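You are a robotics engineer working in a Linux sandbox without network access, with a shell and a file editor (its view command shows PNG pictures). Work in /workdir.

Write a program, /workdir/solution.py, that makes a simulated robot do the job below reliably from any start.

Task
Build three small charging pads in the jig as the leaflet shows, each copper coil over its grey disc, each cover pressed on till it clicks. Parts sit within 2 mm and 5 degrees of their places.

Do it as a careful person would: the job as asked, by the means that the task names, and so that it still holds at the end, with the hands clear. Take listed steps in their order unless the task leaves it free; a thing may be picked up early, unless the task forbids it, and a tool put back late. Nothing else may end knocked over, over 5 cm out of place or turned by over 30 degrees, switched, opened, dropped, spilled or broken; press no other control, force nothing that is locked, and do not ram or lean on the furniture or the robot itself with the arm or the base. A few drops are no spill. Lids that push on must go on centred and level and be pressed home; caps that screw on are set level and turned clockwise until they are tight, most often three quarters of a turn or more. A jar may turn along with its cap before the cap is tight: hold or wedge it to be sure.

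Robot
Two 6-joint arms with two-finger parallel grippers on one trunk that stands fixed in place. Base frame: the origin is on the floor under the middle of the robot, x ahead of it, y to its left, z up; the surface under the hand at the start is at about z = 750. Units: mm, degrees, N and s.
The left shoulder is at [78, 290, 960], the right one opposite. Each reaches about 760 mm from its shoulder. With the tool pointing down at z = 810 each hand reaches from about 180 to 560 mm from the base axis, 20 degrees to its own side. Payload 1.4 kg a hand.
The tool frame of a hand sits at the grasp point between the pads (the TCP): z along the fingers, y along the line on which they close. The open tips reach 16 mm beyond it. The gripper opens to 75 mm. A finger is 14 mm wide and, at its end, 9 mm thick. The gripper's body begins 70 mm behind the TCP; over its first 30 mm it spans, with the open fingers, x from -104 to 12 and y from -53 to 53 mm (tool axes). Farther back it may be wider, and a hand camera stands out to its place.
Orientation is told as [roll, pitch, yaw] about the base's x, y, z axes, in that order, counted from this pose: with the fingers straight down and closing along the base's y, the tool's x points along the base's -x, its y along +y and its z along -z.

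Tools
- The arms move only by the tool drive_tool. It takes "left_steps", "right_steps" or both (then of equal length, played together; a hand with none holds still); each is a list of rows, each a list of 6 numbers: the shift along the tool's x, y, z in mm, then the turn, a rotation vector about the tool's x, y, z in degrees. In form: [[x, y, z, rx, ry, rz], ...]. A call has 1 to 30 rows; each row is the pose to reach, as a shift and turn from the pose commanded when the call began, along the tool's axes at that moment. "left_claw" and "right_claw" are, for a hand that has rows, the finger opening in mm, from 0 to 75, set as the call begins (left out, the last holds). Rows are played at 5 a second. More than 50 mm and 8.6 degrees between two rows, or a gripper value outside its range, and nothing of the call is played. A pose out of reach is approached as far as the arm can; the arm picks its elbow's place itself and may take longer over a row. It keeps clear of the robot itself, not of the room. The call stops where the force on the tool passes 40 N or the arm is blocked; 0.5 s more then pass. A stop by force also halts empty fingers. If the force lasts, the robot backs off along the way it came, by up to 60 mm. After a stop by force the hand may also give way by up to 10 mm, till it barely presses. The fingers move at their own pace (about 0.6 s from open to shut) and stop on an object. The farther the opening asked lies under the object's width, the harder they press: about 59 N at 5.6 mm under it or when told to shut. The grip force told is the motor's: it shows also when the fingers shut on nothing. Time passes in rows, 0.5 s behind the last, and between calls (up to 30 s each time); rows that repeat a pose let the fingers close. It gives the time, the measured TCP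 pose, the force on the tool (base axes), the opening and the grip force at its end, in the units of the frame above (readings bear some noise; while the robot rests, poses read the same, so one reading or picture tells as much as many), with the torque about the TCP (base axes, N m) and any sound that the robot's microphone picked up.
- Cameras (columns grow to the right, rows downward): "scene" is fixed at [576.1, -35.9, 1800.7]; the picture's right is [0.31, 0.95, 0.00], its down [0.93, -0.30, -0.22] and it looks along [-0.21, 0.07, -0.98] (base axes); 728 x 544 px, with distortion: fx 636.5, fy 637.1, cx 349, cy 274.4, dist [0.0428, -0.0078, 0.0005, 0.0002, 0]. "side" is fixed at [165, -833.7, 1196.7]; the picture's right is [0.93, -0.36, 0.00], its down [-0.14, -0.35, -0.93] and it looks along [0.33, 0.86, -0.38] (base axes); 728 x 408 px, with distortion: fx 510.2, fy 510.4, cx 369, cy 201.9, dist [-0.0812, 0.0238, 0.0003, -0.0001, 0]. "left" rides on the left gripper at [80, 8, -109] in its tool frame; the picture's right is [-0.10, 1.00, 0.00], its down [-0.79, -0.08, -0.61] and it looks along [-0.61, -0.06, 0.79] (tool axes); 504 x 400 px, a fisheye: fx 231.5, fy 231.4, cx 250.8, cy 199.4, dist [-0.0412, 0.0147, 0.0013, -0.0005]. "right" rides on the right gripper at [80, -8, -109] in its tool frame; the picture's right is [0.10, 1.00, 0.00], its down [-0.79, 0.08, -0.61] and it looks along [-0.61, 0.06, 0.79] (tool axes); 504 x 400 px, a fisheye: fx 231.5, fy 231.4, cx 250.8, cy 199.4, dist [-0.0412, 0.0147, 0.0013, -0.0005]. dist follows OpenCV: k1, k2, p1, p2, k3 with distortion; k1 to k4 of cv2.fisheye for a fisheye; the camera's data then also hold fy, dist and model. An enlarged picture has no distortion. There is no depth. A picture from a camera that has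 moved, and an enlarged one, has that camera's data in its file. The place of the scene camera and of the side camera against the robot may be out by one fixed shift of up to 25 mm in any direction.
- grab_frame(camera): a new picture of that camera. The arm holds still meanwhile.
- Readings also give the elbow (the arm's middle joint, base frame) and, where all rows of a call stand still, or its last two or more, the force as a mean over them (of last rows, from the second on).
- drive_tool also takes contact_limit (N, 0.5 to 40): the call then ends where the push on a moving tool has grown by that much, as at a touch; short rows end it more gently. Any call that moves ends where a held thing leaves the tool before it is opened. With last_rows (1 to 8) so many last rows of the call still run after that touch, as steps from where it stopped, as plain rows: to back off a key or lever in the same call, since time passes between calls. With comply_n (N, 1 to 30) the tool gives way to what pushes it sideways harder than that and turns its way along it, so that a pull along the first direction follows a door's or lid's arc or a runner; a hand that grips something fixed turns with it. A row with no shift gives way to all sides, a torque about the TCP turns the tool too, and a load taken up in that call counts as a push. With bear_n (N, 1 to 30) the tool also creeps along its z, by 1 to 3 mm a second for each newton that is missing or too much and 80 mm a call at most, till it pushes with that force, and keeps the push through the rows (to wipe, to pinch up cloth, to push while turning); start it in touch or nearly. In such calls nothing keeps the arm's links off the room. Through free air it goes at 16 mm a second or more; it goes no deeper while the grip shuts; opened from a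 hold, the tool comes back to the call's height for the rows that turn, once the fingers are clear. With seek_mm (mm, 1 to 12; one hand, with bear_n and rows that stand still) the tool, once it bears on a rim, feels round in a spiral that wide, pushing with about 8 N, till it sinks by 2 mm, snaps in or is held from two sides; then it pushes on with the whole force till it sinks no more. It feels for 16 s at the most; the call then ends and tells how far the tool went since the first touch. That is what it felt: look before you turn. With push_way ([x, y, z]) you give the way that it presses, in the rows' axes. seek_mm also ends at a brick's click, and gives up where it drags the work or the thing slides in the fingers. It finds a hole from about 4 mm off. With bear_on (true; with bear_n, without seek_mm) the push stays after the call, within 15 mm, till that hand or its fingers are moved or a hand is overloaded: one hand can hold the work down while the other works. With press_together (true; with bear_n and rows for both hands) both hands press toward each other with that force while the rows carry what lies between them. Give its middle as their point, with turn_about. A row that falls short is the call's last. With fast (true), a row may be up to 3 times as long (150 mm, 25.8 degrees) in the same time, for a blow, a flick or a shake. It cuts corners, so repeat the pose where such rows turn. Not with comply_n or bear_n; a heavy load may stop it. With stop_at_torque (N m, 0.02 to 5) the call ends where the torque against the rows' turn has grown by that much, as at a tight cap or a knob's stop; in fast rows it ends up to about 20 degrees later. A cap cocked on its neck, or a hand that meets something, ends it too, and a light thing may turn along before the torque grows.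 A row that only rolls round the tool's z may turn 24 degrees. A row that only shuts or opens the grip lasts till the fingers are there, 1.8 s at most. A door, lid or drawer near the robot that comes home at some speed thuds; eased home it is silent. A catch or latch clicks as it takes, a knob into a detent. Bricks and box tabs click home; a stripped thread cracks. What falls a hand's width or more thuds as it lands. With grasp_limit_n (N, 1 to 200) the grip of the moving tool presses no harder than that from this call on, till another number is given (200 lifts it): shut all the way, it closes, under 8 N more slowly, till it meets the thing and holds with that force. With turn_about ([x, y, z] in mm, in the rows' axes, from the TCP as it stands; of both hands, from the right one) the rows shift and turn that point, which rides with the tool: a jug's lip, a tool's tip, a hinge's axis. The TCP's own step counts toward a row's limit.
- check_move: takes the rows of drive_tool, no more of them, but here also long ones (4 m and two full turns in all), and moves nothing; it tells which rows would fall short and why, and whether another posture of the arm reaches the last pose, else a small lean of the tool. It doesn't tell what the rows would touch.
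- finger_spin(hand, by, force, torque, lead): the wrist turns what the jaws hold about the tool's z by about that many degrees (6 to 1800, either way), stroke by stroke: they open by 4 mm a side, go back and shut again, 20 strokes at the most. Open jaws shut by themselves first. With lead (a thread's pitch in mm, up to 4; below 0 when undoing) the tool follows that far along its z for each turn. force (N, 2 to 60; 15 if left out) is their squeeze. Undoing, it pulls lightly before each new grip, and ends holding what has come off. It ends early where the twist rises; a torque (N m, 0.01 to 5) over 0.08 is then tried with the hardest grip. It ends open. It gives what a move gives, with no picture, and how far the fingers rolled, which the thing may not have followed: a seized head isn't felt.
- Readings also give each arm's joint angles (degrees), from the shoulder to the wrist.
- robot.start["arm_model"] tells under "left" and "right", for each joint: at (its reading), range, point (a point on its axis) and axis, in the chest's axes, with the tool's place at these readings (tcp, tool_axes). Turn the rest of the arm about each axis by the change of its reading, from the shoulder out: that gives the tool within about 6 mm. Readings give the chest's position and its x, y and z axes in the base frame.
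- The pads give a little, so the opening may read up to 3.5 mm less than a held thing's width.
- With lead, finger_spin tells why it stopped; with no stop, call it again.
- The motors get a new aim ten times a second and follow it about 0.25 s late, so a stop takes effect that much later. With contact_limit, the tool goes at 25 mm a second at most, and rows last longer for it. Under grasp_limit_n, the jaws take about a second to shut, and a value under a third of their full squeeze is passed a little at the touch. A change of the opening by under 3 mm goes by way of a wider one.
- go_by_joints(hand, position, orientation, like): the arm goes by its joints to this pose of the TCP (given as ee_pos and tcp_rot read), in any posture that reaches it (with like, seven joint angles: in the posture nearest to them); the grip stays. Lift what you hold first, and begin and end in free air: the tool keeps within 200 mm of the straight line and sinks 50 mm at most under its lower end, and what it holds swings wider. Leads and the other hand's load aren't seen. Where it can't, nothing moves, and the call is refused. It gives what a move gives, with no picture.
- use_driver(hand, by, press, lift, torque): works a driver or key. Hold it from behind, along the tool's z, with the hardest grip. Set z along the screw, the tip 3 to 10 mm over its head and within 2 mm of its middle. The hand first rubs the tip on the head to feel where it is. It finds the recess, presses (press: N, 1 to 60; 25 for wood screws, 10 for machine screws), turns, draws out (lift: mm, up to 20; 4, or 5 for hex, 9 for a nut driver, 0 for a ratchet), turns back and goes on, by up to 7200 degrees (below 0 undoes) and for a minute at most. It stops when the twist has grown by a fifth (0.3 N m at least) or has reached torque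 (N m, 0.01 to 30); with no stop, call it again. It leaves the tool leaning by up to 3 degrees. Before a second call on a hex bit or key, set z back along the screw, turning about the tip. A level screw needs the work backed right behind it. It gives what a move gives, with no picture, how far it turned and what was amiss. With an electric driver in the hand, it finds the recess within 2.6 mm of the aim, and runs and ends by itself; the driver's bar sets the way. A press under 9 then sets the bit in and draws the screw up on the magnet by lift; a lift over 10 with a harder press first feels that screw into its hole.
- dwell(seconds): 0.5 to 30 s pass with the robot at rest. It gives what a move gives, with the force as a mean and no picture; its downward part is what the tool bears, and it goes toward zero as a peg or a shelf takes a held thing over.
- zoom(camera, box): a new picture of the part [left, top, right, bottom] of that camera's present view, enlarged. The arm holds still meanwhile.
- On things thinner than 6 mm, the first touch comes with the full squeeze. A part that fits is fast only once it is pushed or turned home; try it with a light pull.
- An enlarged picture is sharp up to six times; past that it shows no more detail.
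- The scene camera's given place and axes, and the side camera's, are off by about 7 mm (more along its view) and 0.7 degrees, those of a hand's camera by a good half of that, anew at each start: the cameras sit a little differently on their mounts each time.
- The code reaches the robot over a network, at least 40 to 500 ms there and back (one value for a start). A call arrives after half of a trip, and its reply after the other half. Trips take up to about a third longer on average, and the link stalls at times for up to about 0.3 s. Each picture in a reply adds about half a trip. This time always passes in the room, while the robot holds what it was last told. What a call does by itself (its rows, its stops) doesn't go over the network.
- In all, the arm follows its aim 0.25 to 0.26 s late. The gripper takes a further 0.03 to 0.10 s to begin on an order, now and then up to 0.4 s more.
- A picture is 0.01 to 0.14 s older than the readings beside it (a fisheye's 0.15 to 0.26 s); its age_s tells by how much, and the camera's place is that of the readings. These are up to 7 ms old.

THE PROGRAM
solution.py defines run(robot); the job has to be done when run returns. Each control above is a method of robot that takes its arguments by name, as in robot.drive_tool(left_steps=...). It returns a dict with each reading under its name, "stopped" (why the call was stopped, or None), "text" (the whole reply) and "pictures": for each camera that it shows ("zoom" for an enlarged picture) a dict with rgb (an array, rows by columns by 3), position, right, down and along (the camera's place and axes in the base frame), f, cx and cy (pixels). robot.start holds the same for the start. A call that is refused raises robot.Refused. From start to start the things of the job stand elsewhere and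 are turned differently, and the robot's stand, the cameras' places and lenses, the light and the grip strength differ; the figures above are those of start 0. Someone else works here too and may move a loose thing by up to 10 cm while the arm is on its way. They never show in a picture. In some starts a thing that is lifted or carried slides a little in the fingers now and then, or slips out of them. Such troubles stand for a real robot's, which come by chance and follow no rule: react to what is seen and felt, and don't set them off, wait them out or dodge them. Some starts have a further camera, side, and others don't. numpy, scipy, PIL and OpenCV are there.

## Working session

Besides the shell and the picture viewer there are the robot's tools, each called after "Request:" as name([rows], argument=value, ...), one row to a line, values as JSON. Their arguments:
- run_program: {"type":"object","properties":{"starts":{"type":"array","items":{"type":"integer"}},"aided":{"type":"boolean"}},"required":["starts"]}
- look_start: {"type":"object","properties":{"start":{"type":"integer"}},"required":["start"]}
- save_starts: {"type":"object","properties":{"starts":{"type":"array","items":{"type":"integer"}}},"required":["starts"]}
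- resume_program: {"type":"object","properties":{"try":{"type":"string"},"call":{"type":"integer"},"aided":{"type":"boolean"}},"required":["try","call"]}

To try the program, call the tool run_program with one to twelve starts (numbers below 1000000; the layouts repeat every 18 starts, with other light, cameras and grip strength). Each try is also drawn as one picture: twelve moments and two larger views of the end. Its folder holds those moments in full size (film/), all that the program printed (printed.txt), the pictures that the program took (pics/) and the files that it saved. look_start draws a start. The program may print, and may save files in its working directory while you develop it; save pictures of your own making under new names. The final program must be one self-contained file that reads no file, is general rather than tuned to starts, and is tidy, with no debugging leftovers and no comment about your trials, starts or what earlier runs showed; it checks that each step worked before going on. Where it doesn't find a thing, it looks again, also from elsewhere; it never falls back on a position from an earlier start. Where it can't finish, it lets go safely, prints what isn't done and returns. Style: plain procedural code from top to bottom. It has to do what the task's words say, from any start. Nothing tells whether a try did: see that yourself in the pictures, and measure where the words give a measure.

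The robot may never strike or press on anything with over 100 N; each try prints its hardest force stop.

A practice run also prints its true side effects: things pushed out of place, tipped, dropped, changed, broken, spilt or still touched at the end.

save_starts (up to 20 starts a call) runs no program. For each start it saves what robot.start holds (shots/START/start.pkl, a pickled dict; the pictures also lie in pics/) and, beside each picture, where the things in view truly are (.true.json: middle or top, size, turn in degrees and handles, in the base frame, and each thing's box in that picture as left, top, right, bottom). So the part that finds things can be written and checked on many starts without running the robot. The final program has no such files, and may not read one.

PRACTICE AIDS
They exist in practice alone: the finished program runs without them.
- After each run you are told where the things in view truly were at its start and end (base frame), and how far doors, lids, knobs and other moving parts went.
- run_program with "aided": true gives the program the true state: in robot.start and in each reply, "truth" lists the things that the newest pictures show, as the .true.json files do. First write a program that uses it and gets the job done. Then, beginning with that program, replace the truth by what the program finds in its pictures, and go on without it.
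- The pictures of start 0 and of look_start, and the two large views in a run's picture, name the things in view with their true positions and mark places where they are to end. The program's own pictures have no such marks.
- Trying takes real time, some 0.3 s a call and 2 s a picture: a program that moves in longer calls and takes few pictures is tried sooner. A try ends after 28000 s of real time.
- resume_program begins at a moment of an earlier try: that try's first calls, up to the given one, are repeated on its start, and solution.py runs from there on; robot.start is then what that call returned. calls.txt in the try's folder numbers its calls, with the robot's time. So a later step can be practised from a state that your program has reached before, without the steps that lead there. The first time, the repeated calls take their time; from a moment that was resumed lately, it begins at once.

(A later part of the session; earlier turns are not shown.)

```bash
cd /workdir; ls; ls dev; wc -l dev/p*.py
```

```text
a.png
b.png
c.png
dev
m0.png
m1.png
mont.py
pics
runs
shots
solution.py
start0
sum.py
an1.py
an2.py
an3.py
an4.py
an5.py
base.py
big.py
build.sh
bund.py
cal.json
cal.py
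dbg.py
ed.py
eng.py
g1.py
g2.py
g3.py
g4.py
g5.py
geo.py
kin.py
lg.sh
p1_geo.py
p2_vis.py
p3_020.txt
p3_arm.py
p3_old.txt
p4_020.txt
p4_job.py
p4_old.txt
plot.py
rect.py
show.py
t_elbow.py
t_far.py
t_grip.py
t_held.py
t_j2.py
t_j3.py
t_joint.py
t_lost.py
t_plan.py
t_show.py
t_stat.py
t_survey.py
t_two.py
t_ver.py
top.pkl
x1.py
x2.py
  269 dev/p1_geo.py
  361 dev/p2_vis.py
  484 dev/p3_arm.py
  527 dev/p4_job.py
   10 dev/plot.py
 1651 total
```

```bash
cd /workdir/dev; cat p4_job.py
```

```text
# ---------------------------------------------------------------- choosing a grip
# A hold tells where the pads meet a part (x, z), how wide it is there, and how high the fingertips end.
# A seat is a body and the place on it where a part is to lie.

HOLDS = {
    'shell': dict(x=0, z=1.2, width=56, tips=-4.5),
    'disc': dict(x=0, z=1, width=45, tips=-2.4),
    'coil': dict(x=0, z=0.9, width=40, tips=-1.9),
    'board': dict(x=0, z=0.8, width=44, tips=-2.2),
    'cover': dict(x=0, z=5.5, width=56, tips=1.5),
}
POST_HOLD = dict(x=POST_X, z=7, width=8.7, tips=FLOOR)
HIGH_HOLD = dict(x=0, z=7, width=56, tips=4)
TOP_TOUCH = dict(x=0, z=9.8, width=48, tips=9.8)
GRIP_FORCE, OPENING = 22, 14
# How far above its seat a part first meets what guides it, and the height at which it must be centred on it.
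ENTRY = {'shell': (4.7, 2.7), 'disc': (6.0, 4.5), 'coil': (4.0, 2.6), 'board': (5.4, 4.0), 'cover': (2.4, 1.0)}
# Points on the end of a finger, and the far corners of the gripper's body.
FINGER_END = np.array([(x, y, z) for z, back, thick in ((17.2, -5, 2.5), (12, -8, 3.3), (4, -14, 4.8), (-10, -24, 7.5))
                       for x in np.linspace(back, 7, 4) for y in (0, thick)])
KNUCKLES = [(-104, -53, -70), (-104, 53, -70)]


def place(seat):
    return seat[0]['T'] @ seat[1]


def seat_of(cell, kind, k):
    if kind == 'shell':
        return cell['jig'], flat(0, NESTS[k], 0.1)
    x, z = dict(disc=(POST_X, FLOOR), coil=(POST_X, FLOOR + 2), board=(PINS_X, FLOOR), cover=(0, 2.3))[kind]
    return cell['pads'][k]['shell'], flat(x, 0, z)


def free_seats(cell, part):
    """Where else the part can rest: the empty places of its tray and, for a shell, the empty nests."""
    seats = [(part['tray'], slot) for kind, slot in part['tray']['slots'] if kind == part['kind']]
    seats += [seat_of(cell, 'shell', k) for k in range(3) if part['kind'] == 'shell']
    free = apart_from_others(cell, part)
    return [seat for seat in seats if free(place(seat))]


def grip_pose(hold, pitch, skew):
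    """The tool's pose in the part's frame, leaning forward by pitch and turned by skew."""
    R = turn((0, 0, skew)) @ turn((0, -pitch, 0)) @ POINTING_DOWN
    pad = np.array([1 + np.clip(pitch / 4, -3, 3), 0, 0])
    pad[2] = (hold['z'] + ((FINGERTIP - pad) @ R[2]).min() - hold['tips']) / R[2, 2]
    return pose(np.array([hold['x'], 0, hold['z']]) - R @ pad, R)


def is_stray(part):
    """Whether the part lies off any seat, so that its height and tilt are open."""
    return bool(part['sigma'][2] > 0)


def like_turns(arm, kind, T, most):
    """Turns of a part at T that make no difference to it; a round one is turned to suit the arm."""
    if kind in ROUND:
        way = T[:2, 3] - arm['points'][0, :2]
        outward = np.degrees(np.arctan2(way[1], way[0]))
        return [flat(0, 0, 0, np.clip(outward, -limit, limit) - yaw_of(T)) for limit in most]
    return [np.eye(4)] + [flat(0, 0, 0, 180)] * (kind == 'cover')


def has_room(cell, arm, T):
    """Whether the hand at T is clear of the robot's trunk and of the leaflet behind the peg board."""
    back = apply(nudged(T, -arm_error(arm, arm['q'])), (60, 0, -150))
    x, y, z = apply(inv(cell['peg board']['T']) @ T, KNUCKLES).T
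    return T[2, 2] < -0.79 and (back[0] > 195 or abs(back[1]) > 280) and ((x < 84 + 0.58 * z) | (np.abs(y) > 235)).all()


def strain(cell, arm, T):
    """A cost for the tool pose T that grows as the elbow straightens, since the arm then lands less exactly."""
    if np.linalg.norm(apply(T, (-45, 0, -240))[:2] - arm['points'][0, :2]) > 580 or not has_room(cell, arm, T):
        return np.inf
    q, short = posture(arm, raised(T, 12))
    return (max(0, 60 - q[2]) / 6.5) ** 3 if short < 0.5 and q[2] > LEAST_ELBOW + 4 else np.inf


def blocked(cell, part, T, width):
    """How far the fingers at T would have to rise to close on the part without meeting anything else."""
    P = apply(T, np.vstack([(FINGER_END + (0, w / 2, 0)) * (1, s, 1) for s in (1, -1) for w in width + np.linspace(0, OPENING, 3)]))
    rise = TABLE - P[:, 2].min()
    for b in cell['bodies']:
        if b is not part and not b.get('lost') and ('slots' in b or np.linalg.norm((b['T'] - T)[:2, 3]) < 100):
            Q = apply(inv(b['T']), P)
            for planes in b['model']['bulk']:
                over = (Q[:, :2] @ planes[:-2, :2].T < planes[:-2, 3] + planes[:-2, 2] * planes[-2, 3]).all(1)
                rise = max([rise, *(planes[-1, 3] - Q[over, 2])])
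    return rise


def plan(cell, part, target=None, rough=False):
    """The easiest grip with which one arm both takes the part and reaches the pose target, or None.

    rough allows a shell to be taken by its post, which reaches farther but only does for carrying.
    """
    kind, stray = part['kind'], is_stray(part)
    holds = [(HOLDS[kind], 0, 0)] + [(HIGH_HOLD, 0, 2)] * (stray and kind == 'cover')
    if rough and kind == 'shell':
        holds += [(POST_HOLD, skew, 15) for skew in (90, -90) + (0, 180) * stray]
    options = []
    for (hold, skew, extra), pitch, arm in itertools.product(holds, range(-10 * stray, 36, 5), cell['arms']):
        G, turns = grip_pose(hold, pitch, skew), like_turns(arm, kind, part['T'], [35])
        if stray and kind in ROUND:
            turns = [flat(0, 0, 0, yaw - yaw_of(part['T'])) for yaw in range(-105, 106, 15)]
        for S in turns:
            T = part['T'] @ S @ G
            cost = abs(pitch) + extra + np.linalg.norm(T[:2, 3] - arm['points'][0, :2]) / 100
            if stray and has_room(cell, arm, T):
                rise = blocked(cell, part, raised(T, max(0.3, -hold['tips'])), hold['width'])
                cost += 12 * max(0, rise - 0.7) + 0.5 * tilt_of(T @ pose(R=POINTING_DOWN)) + abs(tool_angles(T)[2]) / 30
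            options.append(dict(cost=cost, arm=arm, hold=hold, G=G, turn=S, seat_turn=np.eye(4)))
            options[-1]['lean'] = (pitch, skew, hold['tips'])  #D
    best = dict(cost=np.inf)
    for way in sorted(options, key=lambda o: o['cost']):
        arm = way['arm']
        if way['cost'] < best['cost']:
            way['strain'] = strain(cell, arm, part['T'] @ way['turn'] @ way['G'])
            way['cost'] += way['strain']
        if way['cost'] < best['cost'] and target is not None:
            ends = [(strain(cell, arm, target @ S @ way['G']) + k, S) for k, S in enumerate(like_turns(arm, kind, target, [0, 30]))]
            extra, way['seat_turn'] = min(ends, key=lambda end: end[0])
            way['cost'] += extra
        best = min(best, way, key=lambda o: o['cost'])
    return best if best['cost'] < np.inf else None


# ---------------------------------------------------------------- taking and setting down

def servo(cell, arm, goal, tolerance, hover=0, tries=8):
    """Moves and looks till the hand is within tolerance of goal(), as miss counts it."""
    held = arm['holds']
    for attempt in range(tries + 1):
        error = miss(arm, arm['q'], goal(), hover)
        print('  servo', error)  #D
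        if (np.abs(error) < np.array(tolerance) * (1 + 0.1 * attempt)).all():
            return True
        if attempt == tries or not adjust(cell, arm, goal(), tolerance, hover) or not look(cell, arm) or arm['holds'] is not held:
            return False


def draw_up(cell, arm):
    move(cell, arm, raised(hand_pose(arm), 25), step=5)


def let_go(cell, arm):
    """Opens the fingers a little and draws the hand up."""
    if arm['holds']:
        arm['holds']['T'], arm['holds'] = hand_pose(arm) @ arm['grip'], None
    follow(cell, arm, [arm['q']])
    set_claw(cell, arm, arm['width'] + 7)
    draw_up(cell, arm)


def pick(cell, part, way):
    """Takes the part and lifts it clear; tells whether it is in the fingers."""
    arm, hold, stray = way['arm'], way['hold'], is_stray(part)
    part['T'] = part['T'] @ way['turn']

    def goal(height=0):
        return raised(part['T'] @ way['G'], height)

    def in_sight():
        return part['match'] > 0.28

    opening = hold['width'] + OPENING
    travel(cell, arm, goal(55), opening)
    if not (look(cell, arm, 4, (part, (3, 3, stray, 2 * stray, 2 * stray, 3)), close=False) and in_sight()):
        part['lost'] = True
        return False
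    if strain(cell, arm, goal()) > way['strain'] + 25:
        print('NOTE farther than planned')  #D
        return False
    feel = stray and hold['tips'] < 0 or hold is POST_HOLD
    hover = feel * (1.5 + max(0, -hold['tips']))
    if not (move(cell, arm, goal(16), step=12) and look(cell, arm, 1.5) and in_sight()
            and servo(cell, arm, lambda: goal(16), (4, 3, 5, 3, 3, 4)) and in_sight()
            and servo(cell, arm, lambda: goal(hover), (1.5, 1.0, 0.7 + 0.5 * feel, 0.8, 2, 2)) and in_sight()):
        draw_up(cell, arm)
        jump(cell, arm, arm['q'])
        return False
    if feel:
        backed = hold is POST_HOLD or blocked(cell, part, goal(), hold['width']) > -hold['tips'] - 1.5
        print('  feel', backed)  #D
        move(cell, arm, goal(-3 * backed), push=True)
    set_claw(cell, arm, 0, grasp_limit_n=GRIP_FORCE)
    print('  closed', arm['width'])  #D
    if not -4 < arm['width'] - hold['width'] < 2:
        set_claw(cell, arm, opening)
        draw_up(cell, arm)
        return False
    grip = inv(hand_pose(arm)) @ part['T']
    grip[1, 3] -= apply(grip, (hold['x'], 0, hold['z']))[1]
    arm.update({'holds': part, 'grip': grip, 'grip match': 1.0, 'slip width': hold['width'] - 5.5})
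    part['stocked'] = False
    draw_up(cell, arm)
    if arm['holds']:
        look(cell, arm, 1.5)
    print('  grip vs plan', gap(inv(way['G']), arm['grip']), 'width', arm['width'], 'tips %.2f' % tip_depth(arm))  #D
    return arm['holds'] is part


def tip_depth(arm):
    """How far the fingertips reach below the part in the hand."""
    tips = [FINGERTIP + (0, s * arm['width'] / 2, 0) for s in (1, -1)]
    return -apply(inv(arm['grip']), np.vstack(tips))[:, 2].min()


def seat_grip(cell, arm, target, G):
    """The tool's pose that sets the held part on the pose target, as level as the arm's reach allows."""
    for share in np.linspace(0, 1, 6):
        slant = share * turn_vector(G[:3, :3] @ arm['grip'][:3, :3])
        T = target @ pose(R=turn(slant)) @ inv(arm['grip'])
        if has_room(cell, arm, T) and posture(arm, raised(T, 8))[1] < 1:
            break
    return T


def insert(cell, arm, target, G, slack):
    """Carries the held part over target() and lowers it onto its guide; tells whether it has gone in.

    slack widens the tolerances for a place that has no guide. A cover that has clicked goes in like its shell.
    """
    kind, snaps = 'shell' if arm['holds'].get('clicked') else arm['holds']['kind'], cell['snaps']
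    entry, mouth = ENTRY[kind]
    tolerance = np.minimum(np.array([0.55, 0.55, 1.5, 1.2, 1.5, 0.8]) * slack, 2)

    def goal(height=0):
        return raised(seat_grip(cell, arm, target(), G), height)

    def offset():
        return gap(target(), hand_pose(arm) @ arm['grip'])

    def seen(degrees=0):
        return arm['holds'] and look(cell, arm, degrees)

    if not (travel(cell, arm, goal(45)) and seen(4) and move(cell, arm, goal(entry + 10), step=12) and seen(1.5)):
        return False
    for attempt in range(5):
        centred = servo(cell, arm, lambda: goal(mouth), tolerance, entry + 3.5 - mouth)
        if not arm['holds']:
            return False
        lowest = 0 if kind in ('shell', 'cover') else max(0, tip_depth(arm))
        for depth in (2, 7) if centred else ():
            if depth == 2:
                swing(cell, arm, lowest - depth - offset()[2], push=True)
            else:
                adjust(cell, arm, goal(lowest - depth), tolerance, push=True)
            if cell['snaps'] > snaps or not seen():
                return cell['snaps'] > snaps
            aside, height = np.hypot(*offset()[:2]) / slack, offset()[2]
            print('  down', depth, offset(), 'lowest %.2f' % lowest, arm['force'])  #D
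            home = 2 if kind == 'cover' and depth > 2 else max(lowest + 0.8, mouth - 1, slack / 2)
            if cell['snaps'] > snaps or aside < 1.4 and height < home:
                return True
            if aside > 2.5:
                break
        if centred and aside < 1 and height < mouth + 0.5 * slack and attempt > 0:
            return True
        swing(cell, arm, entry + 3.5 - offset()[2])
        if cell['snaps'] > snaps and arm['holds']:
            return swing(cell, arm, -2 - offset()[2], push=True)
        if not seen():
            return False
    return False


def carry(cell, part, seat, way):
    """Takes the part, sets it on the seat, lets go and looks how it lies."""
    arm, slack, snaps = way['arm'], 3 if seat[0] is part['tray'] else 1, cell['snaps']

    def target():
        return place(seat) @ way['seat_turn']

    print('==', part['kind'], part['T'][:3, 3], 'to', place(seat)[:2, 3], arm['name'], way['lean'], '%.0f' % way['cost'], cell['time'])  #D
    if not wake(cell, arm):
        return
    if pick(cell, part, way):
        TEST_DROP(cell, arm, target())  #D
        seated = any(cell['snaps'] > snaps or arm['holds'] and insert(cell, arm, target, way['G'], slack) for _ in range(2))
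        if arm['holds'] and not seated:
            print('NOTE not seated')  #D
            travel(cell, arm, raised(seat_grip(cell, arm, target(), way['G']), 20))
            move(cell, arm, seat_grip(cell, arm, target(), way['G']), step=3, push=True)
        if arm['holds']:
            let_go(cell, arm)
    if not part.get('lost'):
        inspect(cell, arm, part, 10)


def TEST_DROP(cell, arm, target):  #D
    part = arm['holds']  #D
    rng = cell.setdefault('rng', np.random.default_rng(int(abs(cell['jig']['T'][0, 3]) * 1000)))  #D
    kinds = [k for xy, k in DROPS.items() if np.linalg.norm(cell['jig']['T'][:2, 3] - xy - cell['shift']) < 4]  #D
    if not part.get('dropped') and kinds and part['kind'] in kinds[0]:  #D
        part['dropped'], here = True, hand_pose(arm)  #D
        d = gap(here, raised(target @ inv(arm['grip']), 45)) * rng.uniform(0.15, 1)  #D
        T = nudged(here, d); T[2, 3] = RESTING + 60  #D
        travel(cell, arm, T)  #D
        if arm['holds']:  #D
            part.update(T=hand_pose(arm) @ arm['grip'], lost=True)  #D
            arm['holds'] = None  #D
            set_claw(cell, arm, arm['width'] + 12)  #D
            print('NOTE test drop', part['T'][:3, 3])  #D
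DROPS = {(343, -14): 'board', (348, -61): 'cover', (310, 1): 'cover', (349, 54): 'board'}  #D


def lies_on(part, seat, slack=1):
    """Whether the part, as last inspected, lies flat on the seat; the map then takes it to be there."""
    T = place(seat)
    d, tilt = gap(T, part['T']), tilt_of(part['T'])
    twist = 0 if part['kind'] in ROUND else (d[5] + 90) % 180 - 90 if part['kind'] == 'cover' else d[5]
    print('  placed', d, 'tilt %.1f' % tilt) if np.hypot(d[0], d[1]) < 15 else 0  #D
    if (d[2] + 0.3 * tilt > 2.6 or d[2] < -4 or tilt > 5.5
            or np.hypot(d[0], d[1]) > 1.6 * slack + max(0, -d[2]) or abs(twist) > 4 * slack):
        return False
    x, y = T[:2, 3] + d[:2] * (part['kind'] != 'disc')
    part.update(T=flat(x, y, T[2, 3], yaw_of(part['T'])), sigma=np.array([0.5, 0.5, 0, 0, 0, 0.4]) * slack)
    return True


def press_cover(cell, k, cover):
    """Presses the middle of a cover with shut fingers till it clicks."""
    def goal(height):
        return place(seat_of(cell, 'cover', k)) @ pose((1, 0, 28 + height), POINTING_DOWN)

    arm, before = cell['arms'][int(goal(0)[1, 3] < 0)], cell['snaps']
    if wake(cell, arm):
        travel(cell, arm, goal(35), 0)
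        look(cell, arm, 4, close=False)
        move(cell, arm, goal(12))
        for force in (12, 28):
            if cell['snaps'] == before and look(cell, arm, 2) and servo(cell, arm, lambda: goal(6), (1.5, 1.5, 2, 2, 2, 6)):
                move(cell, arm, goal(-1), step=3, push=True)
                play(cell, arm, [arm['aim']] * 12, bear_n=force)
                print('  pressed', force, arm['force'])  #D
                play(cell, arm, [raised(arm['aim'], 15 + force)])
                jump(cell, arm, joints_for(arm, goal(18), arm['q']))
        travel(cell, arm, goal(18), 70)
        inspect(cell, arm, cover, 5)


def draw_near(cell, cover):
    """Slides a far cover toward the robot by fingertips on its top, till it tips over its rail and faces the hand."""
    arm = cell['arms'][int(cover['T'][1, 3] < 0)]
    if (cover['T'][:2, 3] - arm['points'][0, :2]) @ cover['T'][:2, 1] < 0:
        cover['T'] = cover['T'] @ flat(0, 0, 0, 180)
    touches = {pitch: flat(0, 11, 0) @ grip_pose(TOP_TOUCH, pitch, 90) for pitch in range(0, 36, 5)}
    cost, pitch = min((pitch + 3 * strain(cell, arm, cover['T'] @ G), pitch) for pitch, G in touches.items())
    print('== slide', cover['T'][:3, 3], pitch, cost, cell['time'])  #D

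    def goal(height=0, pull=0):
        return raised(cover['T'] @ flat(0, -pull, 0) @ touches[pitch], height)

    if not (cost < np.inf and wake(cell, arm) and travel(cell, arm, goal(45), TOP_TOUCH['width'])):
        return
    if (look(cell, arm, 4, (cover, (3, 3, 0, 0, 0, 3)), close=False) and cover['match'] > 0.28
            and move(cell, arm, goal(14), step=12) and look(cell, arm, 1.5) and servo(cell, arm, goal, (2, 2, 4, 2, 3, 3), 7)):
        swing(cell, arm, miss(arm, arm['q'], goal())[2] - 9, push=True)
        print('  force', arm['force'])  #D
        before = hand_pose(arm)
        follow(cell, arm, straight(arm, joints_for(arm, goal(-9), arm['q']), goal(-9, 25), 2.5), push=True)
        print('  force', arm['force'], gap(before, hand_pose(arm)))  #D
        cover['T'] = nudged(cover['T'], gap(before, hand_pose(arm)) * (1, 1, 0, 0, 0, 0))
        swing(cell, arm, 12)
    draw_up(cell, arm)
    inspect(cell, arm, cover, 20, [cover['T'] @ pose((0, 0, -a / 6), turn((a, 0, 0))) for a in (0, 12, 17, 22)])
    print('  slid', cover['T'][:3, 3], yaw_of(cover['T']), tilt_of(cover['T']))  #D


# ---------------------------------------------------------------- the job

def find_again(cell, part):
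    """Looks for a part that is not where it was: in the scene camera first, then with a hand from close by."""
    last, tried = flat(*part['T'][:2, 3], RESTING, yaw_of(part['T'])), []
    for reach in (150, 200, 300, 300):
        for arm in cell['arms']:
            park(cell, arm)
        top, C, free = overhead(cell['robot']), cell['scene'], apart_from_others(cell, part)
        pickle.dump((dict(top), part['kind'], last, {k: v for k, v in cell.items() if k not in ('robot', 'arms')}), open('lost%d.pkl' % cell['time'], 'wb'))  #D
        for tray in cell['bodies']:
            if 'slots' in tray and tray is not cell['jig']:
                follow_tray(top, C, tray, cell['bodies'])
        print('NOTE lost', part['kind'], last[:3, 3])  #D
        places = from_above(top, C, dict(part, T=last), free, reach) + [last]
        T = min(places, key=lambda S: sum(np.linalg.norm((S - other)[:2, 3]) < 8 for other in tried))
        tried.append(T)
        level = flat(*T[:2, 3], RESTING, yaw_of(T))
        part.update(T=level, sigma=np.array(PART_SIGMA))
        way = plan(cell, part, rough=True)
        if way and wake(cell, way['arm']):
            travel(cell, way['arm'], raised(level @ way['turn'] @ way['G'], 40), 70)
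            starts = [raised(S, z - S[2, 3]) for S in [T] + tilted(level, [12, 25]) for z in (753, 764, 775)]
            if inspect(cell, way['arm'], part, 45 if T is last else 12, starts):
                print('NOTE found', part['T'][:3, 3], 'yaw %.0f tilt %.0f' % (yaw_of(part['T']), tilt_of(part['T'])))  #D
                return True
    return False


def detour(cell, part, seat, cost):
    """A free seat by way of which the part gets to its own more easily than at this cost, and the grip to get there."""
    options = []
    for stop in free_seats(cell, part) if part['kind'] in ('shell', 'cover') else ():
        T = place(stop)
        if all(np.linalg.norm((T - other)[:2, 3]) > 20 for other in part.get('stops', []) + [part['T'], place(seat)]):
            first = plan(cell, part, T, rough=stop[0] is part['tray'])
            second = first and plan(cell, dict(part, T=T, sigma=np.array(PART_SIGMA)), place(seat))
            onward = second['cost'] if second else 200
            if first and max(first['cost'], onward) < cost - 8:
                options.append((first['cost'] + onward, stop, first))
    return min(options, key=lambda o: o[0])[1:] if options else None


def lies_far(cell, part):
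    """Whether the part is a cover that lies too far out for a sure grip."""
    return part['kind'] == 'cover' and (plan(cell, part) or dict(strain=np.inf))['strain'] > 28


def fit_part(cell, part, k):
    """Puts a part in its place in pad k, taking it up anew where it doesn't lie flat; tells whether it does."""
    seat, snaps, cover = seat_of(cell, part['kind'], k), cell['snaps'], part['kind'] == 'cover'
    for _ in range(12):
        if cell['time'] > cell['cap']: return False  #D
        if part.get('lost') and not find_again(cell, part):
            return False
        d = gap(place(seat), part['T'])
        if cover and cell['snaps'] == snaps and np.hypot(d[0], d[1]) < 2 + max(0, -d[2]) and d[2] < 3.5:
            press_cover(cell, k, part)
            if part['lost']:
                continue
        part['clicked'] = cell['snaps'] > snaps
        if (not cover or part['clicked'] or gap(place(seat), part['T'])[2] < 0.4) and lies_on(part, seat, 1 + 0.3 * part['clicked']):
            return True
        if is_stray(part):
            any(lies_on(part, other, 3 if other[0] is part['tray'] else 1) for other in free_seats(cell, part))
        if lies_far(cell, part):
            draw_near(cell, part)
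            continue
        way = plan(cell, part, place(seat))
        other = detour(cell, part, seat, way['cost'] if way else 999) if not way or way['cost'] > 33 else None
        if other:
            carry(cell, part, *other)
            part['stops'] = part.get('stops', []) + [part['T']]
        elif way:
            carry(cell, part, seat, way)
        else:
            return False
    return False


def next_pair(cell, parts, nests):
    """The part to fit next and its nest: of the best way to share the parts out, the hardest pair within reach.

    That leaves free places for the detours that a far nest or a far part needs.
    """
    ways = [[plan(cell, part, place(seat_of(cell, part['kind'], k))) for k in nests] for part in parts]
    costs = np.array([[min(way['cost'], 70) if way else 80.0 for way in row] for row in ways], float)
    far = costs.min(1) > 33
    costs[far] += costs.min(0)
    columns = range(len(nests))
    order = min(itertools.permutations(range(len(parts)), len(nests)), key=lambda o: (costs[o, columns] ** 2).sum())
    k = max(columns, key=lambda j: costs[order[j], j] * (not far[order[j]]))
    return order[k], nests[k]


def CHECKPOINT(cell):  #D
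    pickle.dump({k: v for k, v in cell.items() if k != 'robot'} | dict(arms=[{k: v for k, v in a.items() if k != 'view'} for a in cell['arms']]), open('cp_%d.pkl' % cell['time'], 'wb'))  #D
    print('CHECKPOINT', cell['time'])  #D


def build(cell):
    """Goes through the leaflet's steps, each for all three pads."""
    for arm in cell['arms'][::-1]:
        wake(cell, arm)
    for step, kind in enumerate(HOLDS):
        parts = [b for b in cell['bodies'] if b['kind'] == kind]
        nests = [k for k, pad in enumerate(cell['pads']) if len(pad) == step]
        while nests:
            i, k = next_pair(cell, parts, nests)
            part = parts.pop(i)
            nests.remove(k)
            if fit_part(cell, part, k):
                cell['pads'][k][kind] = part
                if kind == 'shell':
                    part['nest'] = place(seat_of(cell, kind, k))
            else: print('FAIL', kind, k)  #D
            CHECKPOINT(cell)  #D


def map_table(cell):
    """Surveys the table with the arms aside, and again with them elsewhere if a fixture is not seen."""
    for shift in ((0, 0, 0), (-70, 70, 40), (-60, -120, 60)):
        for arm in cell['arms']:
            jump(cell, arm, posture(arm, nudged(rest_pose(arm), np.r_[shift * np.array([1, arm['side'], 1]), 0, 0, 0]))[0])
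            arm['parked'] = True
        cell['bodies'], cell['scene'] = survey(cell['robot'])
        if cell['bodies']:
            cell.update({b['kind']: b for b in cell['bodies'] if 'slots' in b})
            return True
    return False


def run(robot):
    cell = dict(robot=robot, arms=[make_arm(robot.start, name) for name in ('left', 'right')], pads=[{}, {}, {}], snaps=0)
    cell['loud'] = True  #D
    take_readings(cell, robot.start)
    if not map_table(cell):
        print('Nothing is built: the jig or a tray of parts is not to be seen.')
        return
    cell['cap'] = 2500  #D
    true = [t['centre'][:2] for t in (lambda t: t['things'] if isinstance(t, dict) else t)(robot.start.get('truth') or []) if t['name'] == 'circuit board']  #D
    cell['shift'] = cell['jig']['T'][:2, 3] - (np.unique(true, axis=0).mean(0) - (108, 0)) if true else 1e3  #D
    print('shift', cell['shift'])  #D
    try:
        build(cell)
    except robot.Refused as refusal:
        print('The robot refused a call:', refusal)
    for arm in cell['arms']:
        if arm['holds']:
            swing(cell, arm, RESTING - (hand_pose(arm) @ arm['grip'])[2, 3], push=True)
            let_go(cell, arm)
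        park(cell, arm)
    for k, pad in enumerate(cell['pads']):
        missing = [kind for kind in HOLDS if kind not in pad]
        print(f'Pad {k + 1} is not done, it lacks: ' + ', '.join(missing) if missing else f'Pad {k + 1} is built.')
    say([len(pad) for pad in cell['pads']], cell['snaps'], cell['time'])  #D
```

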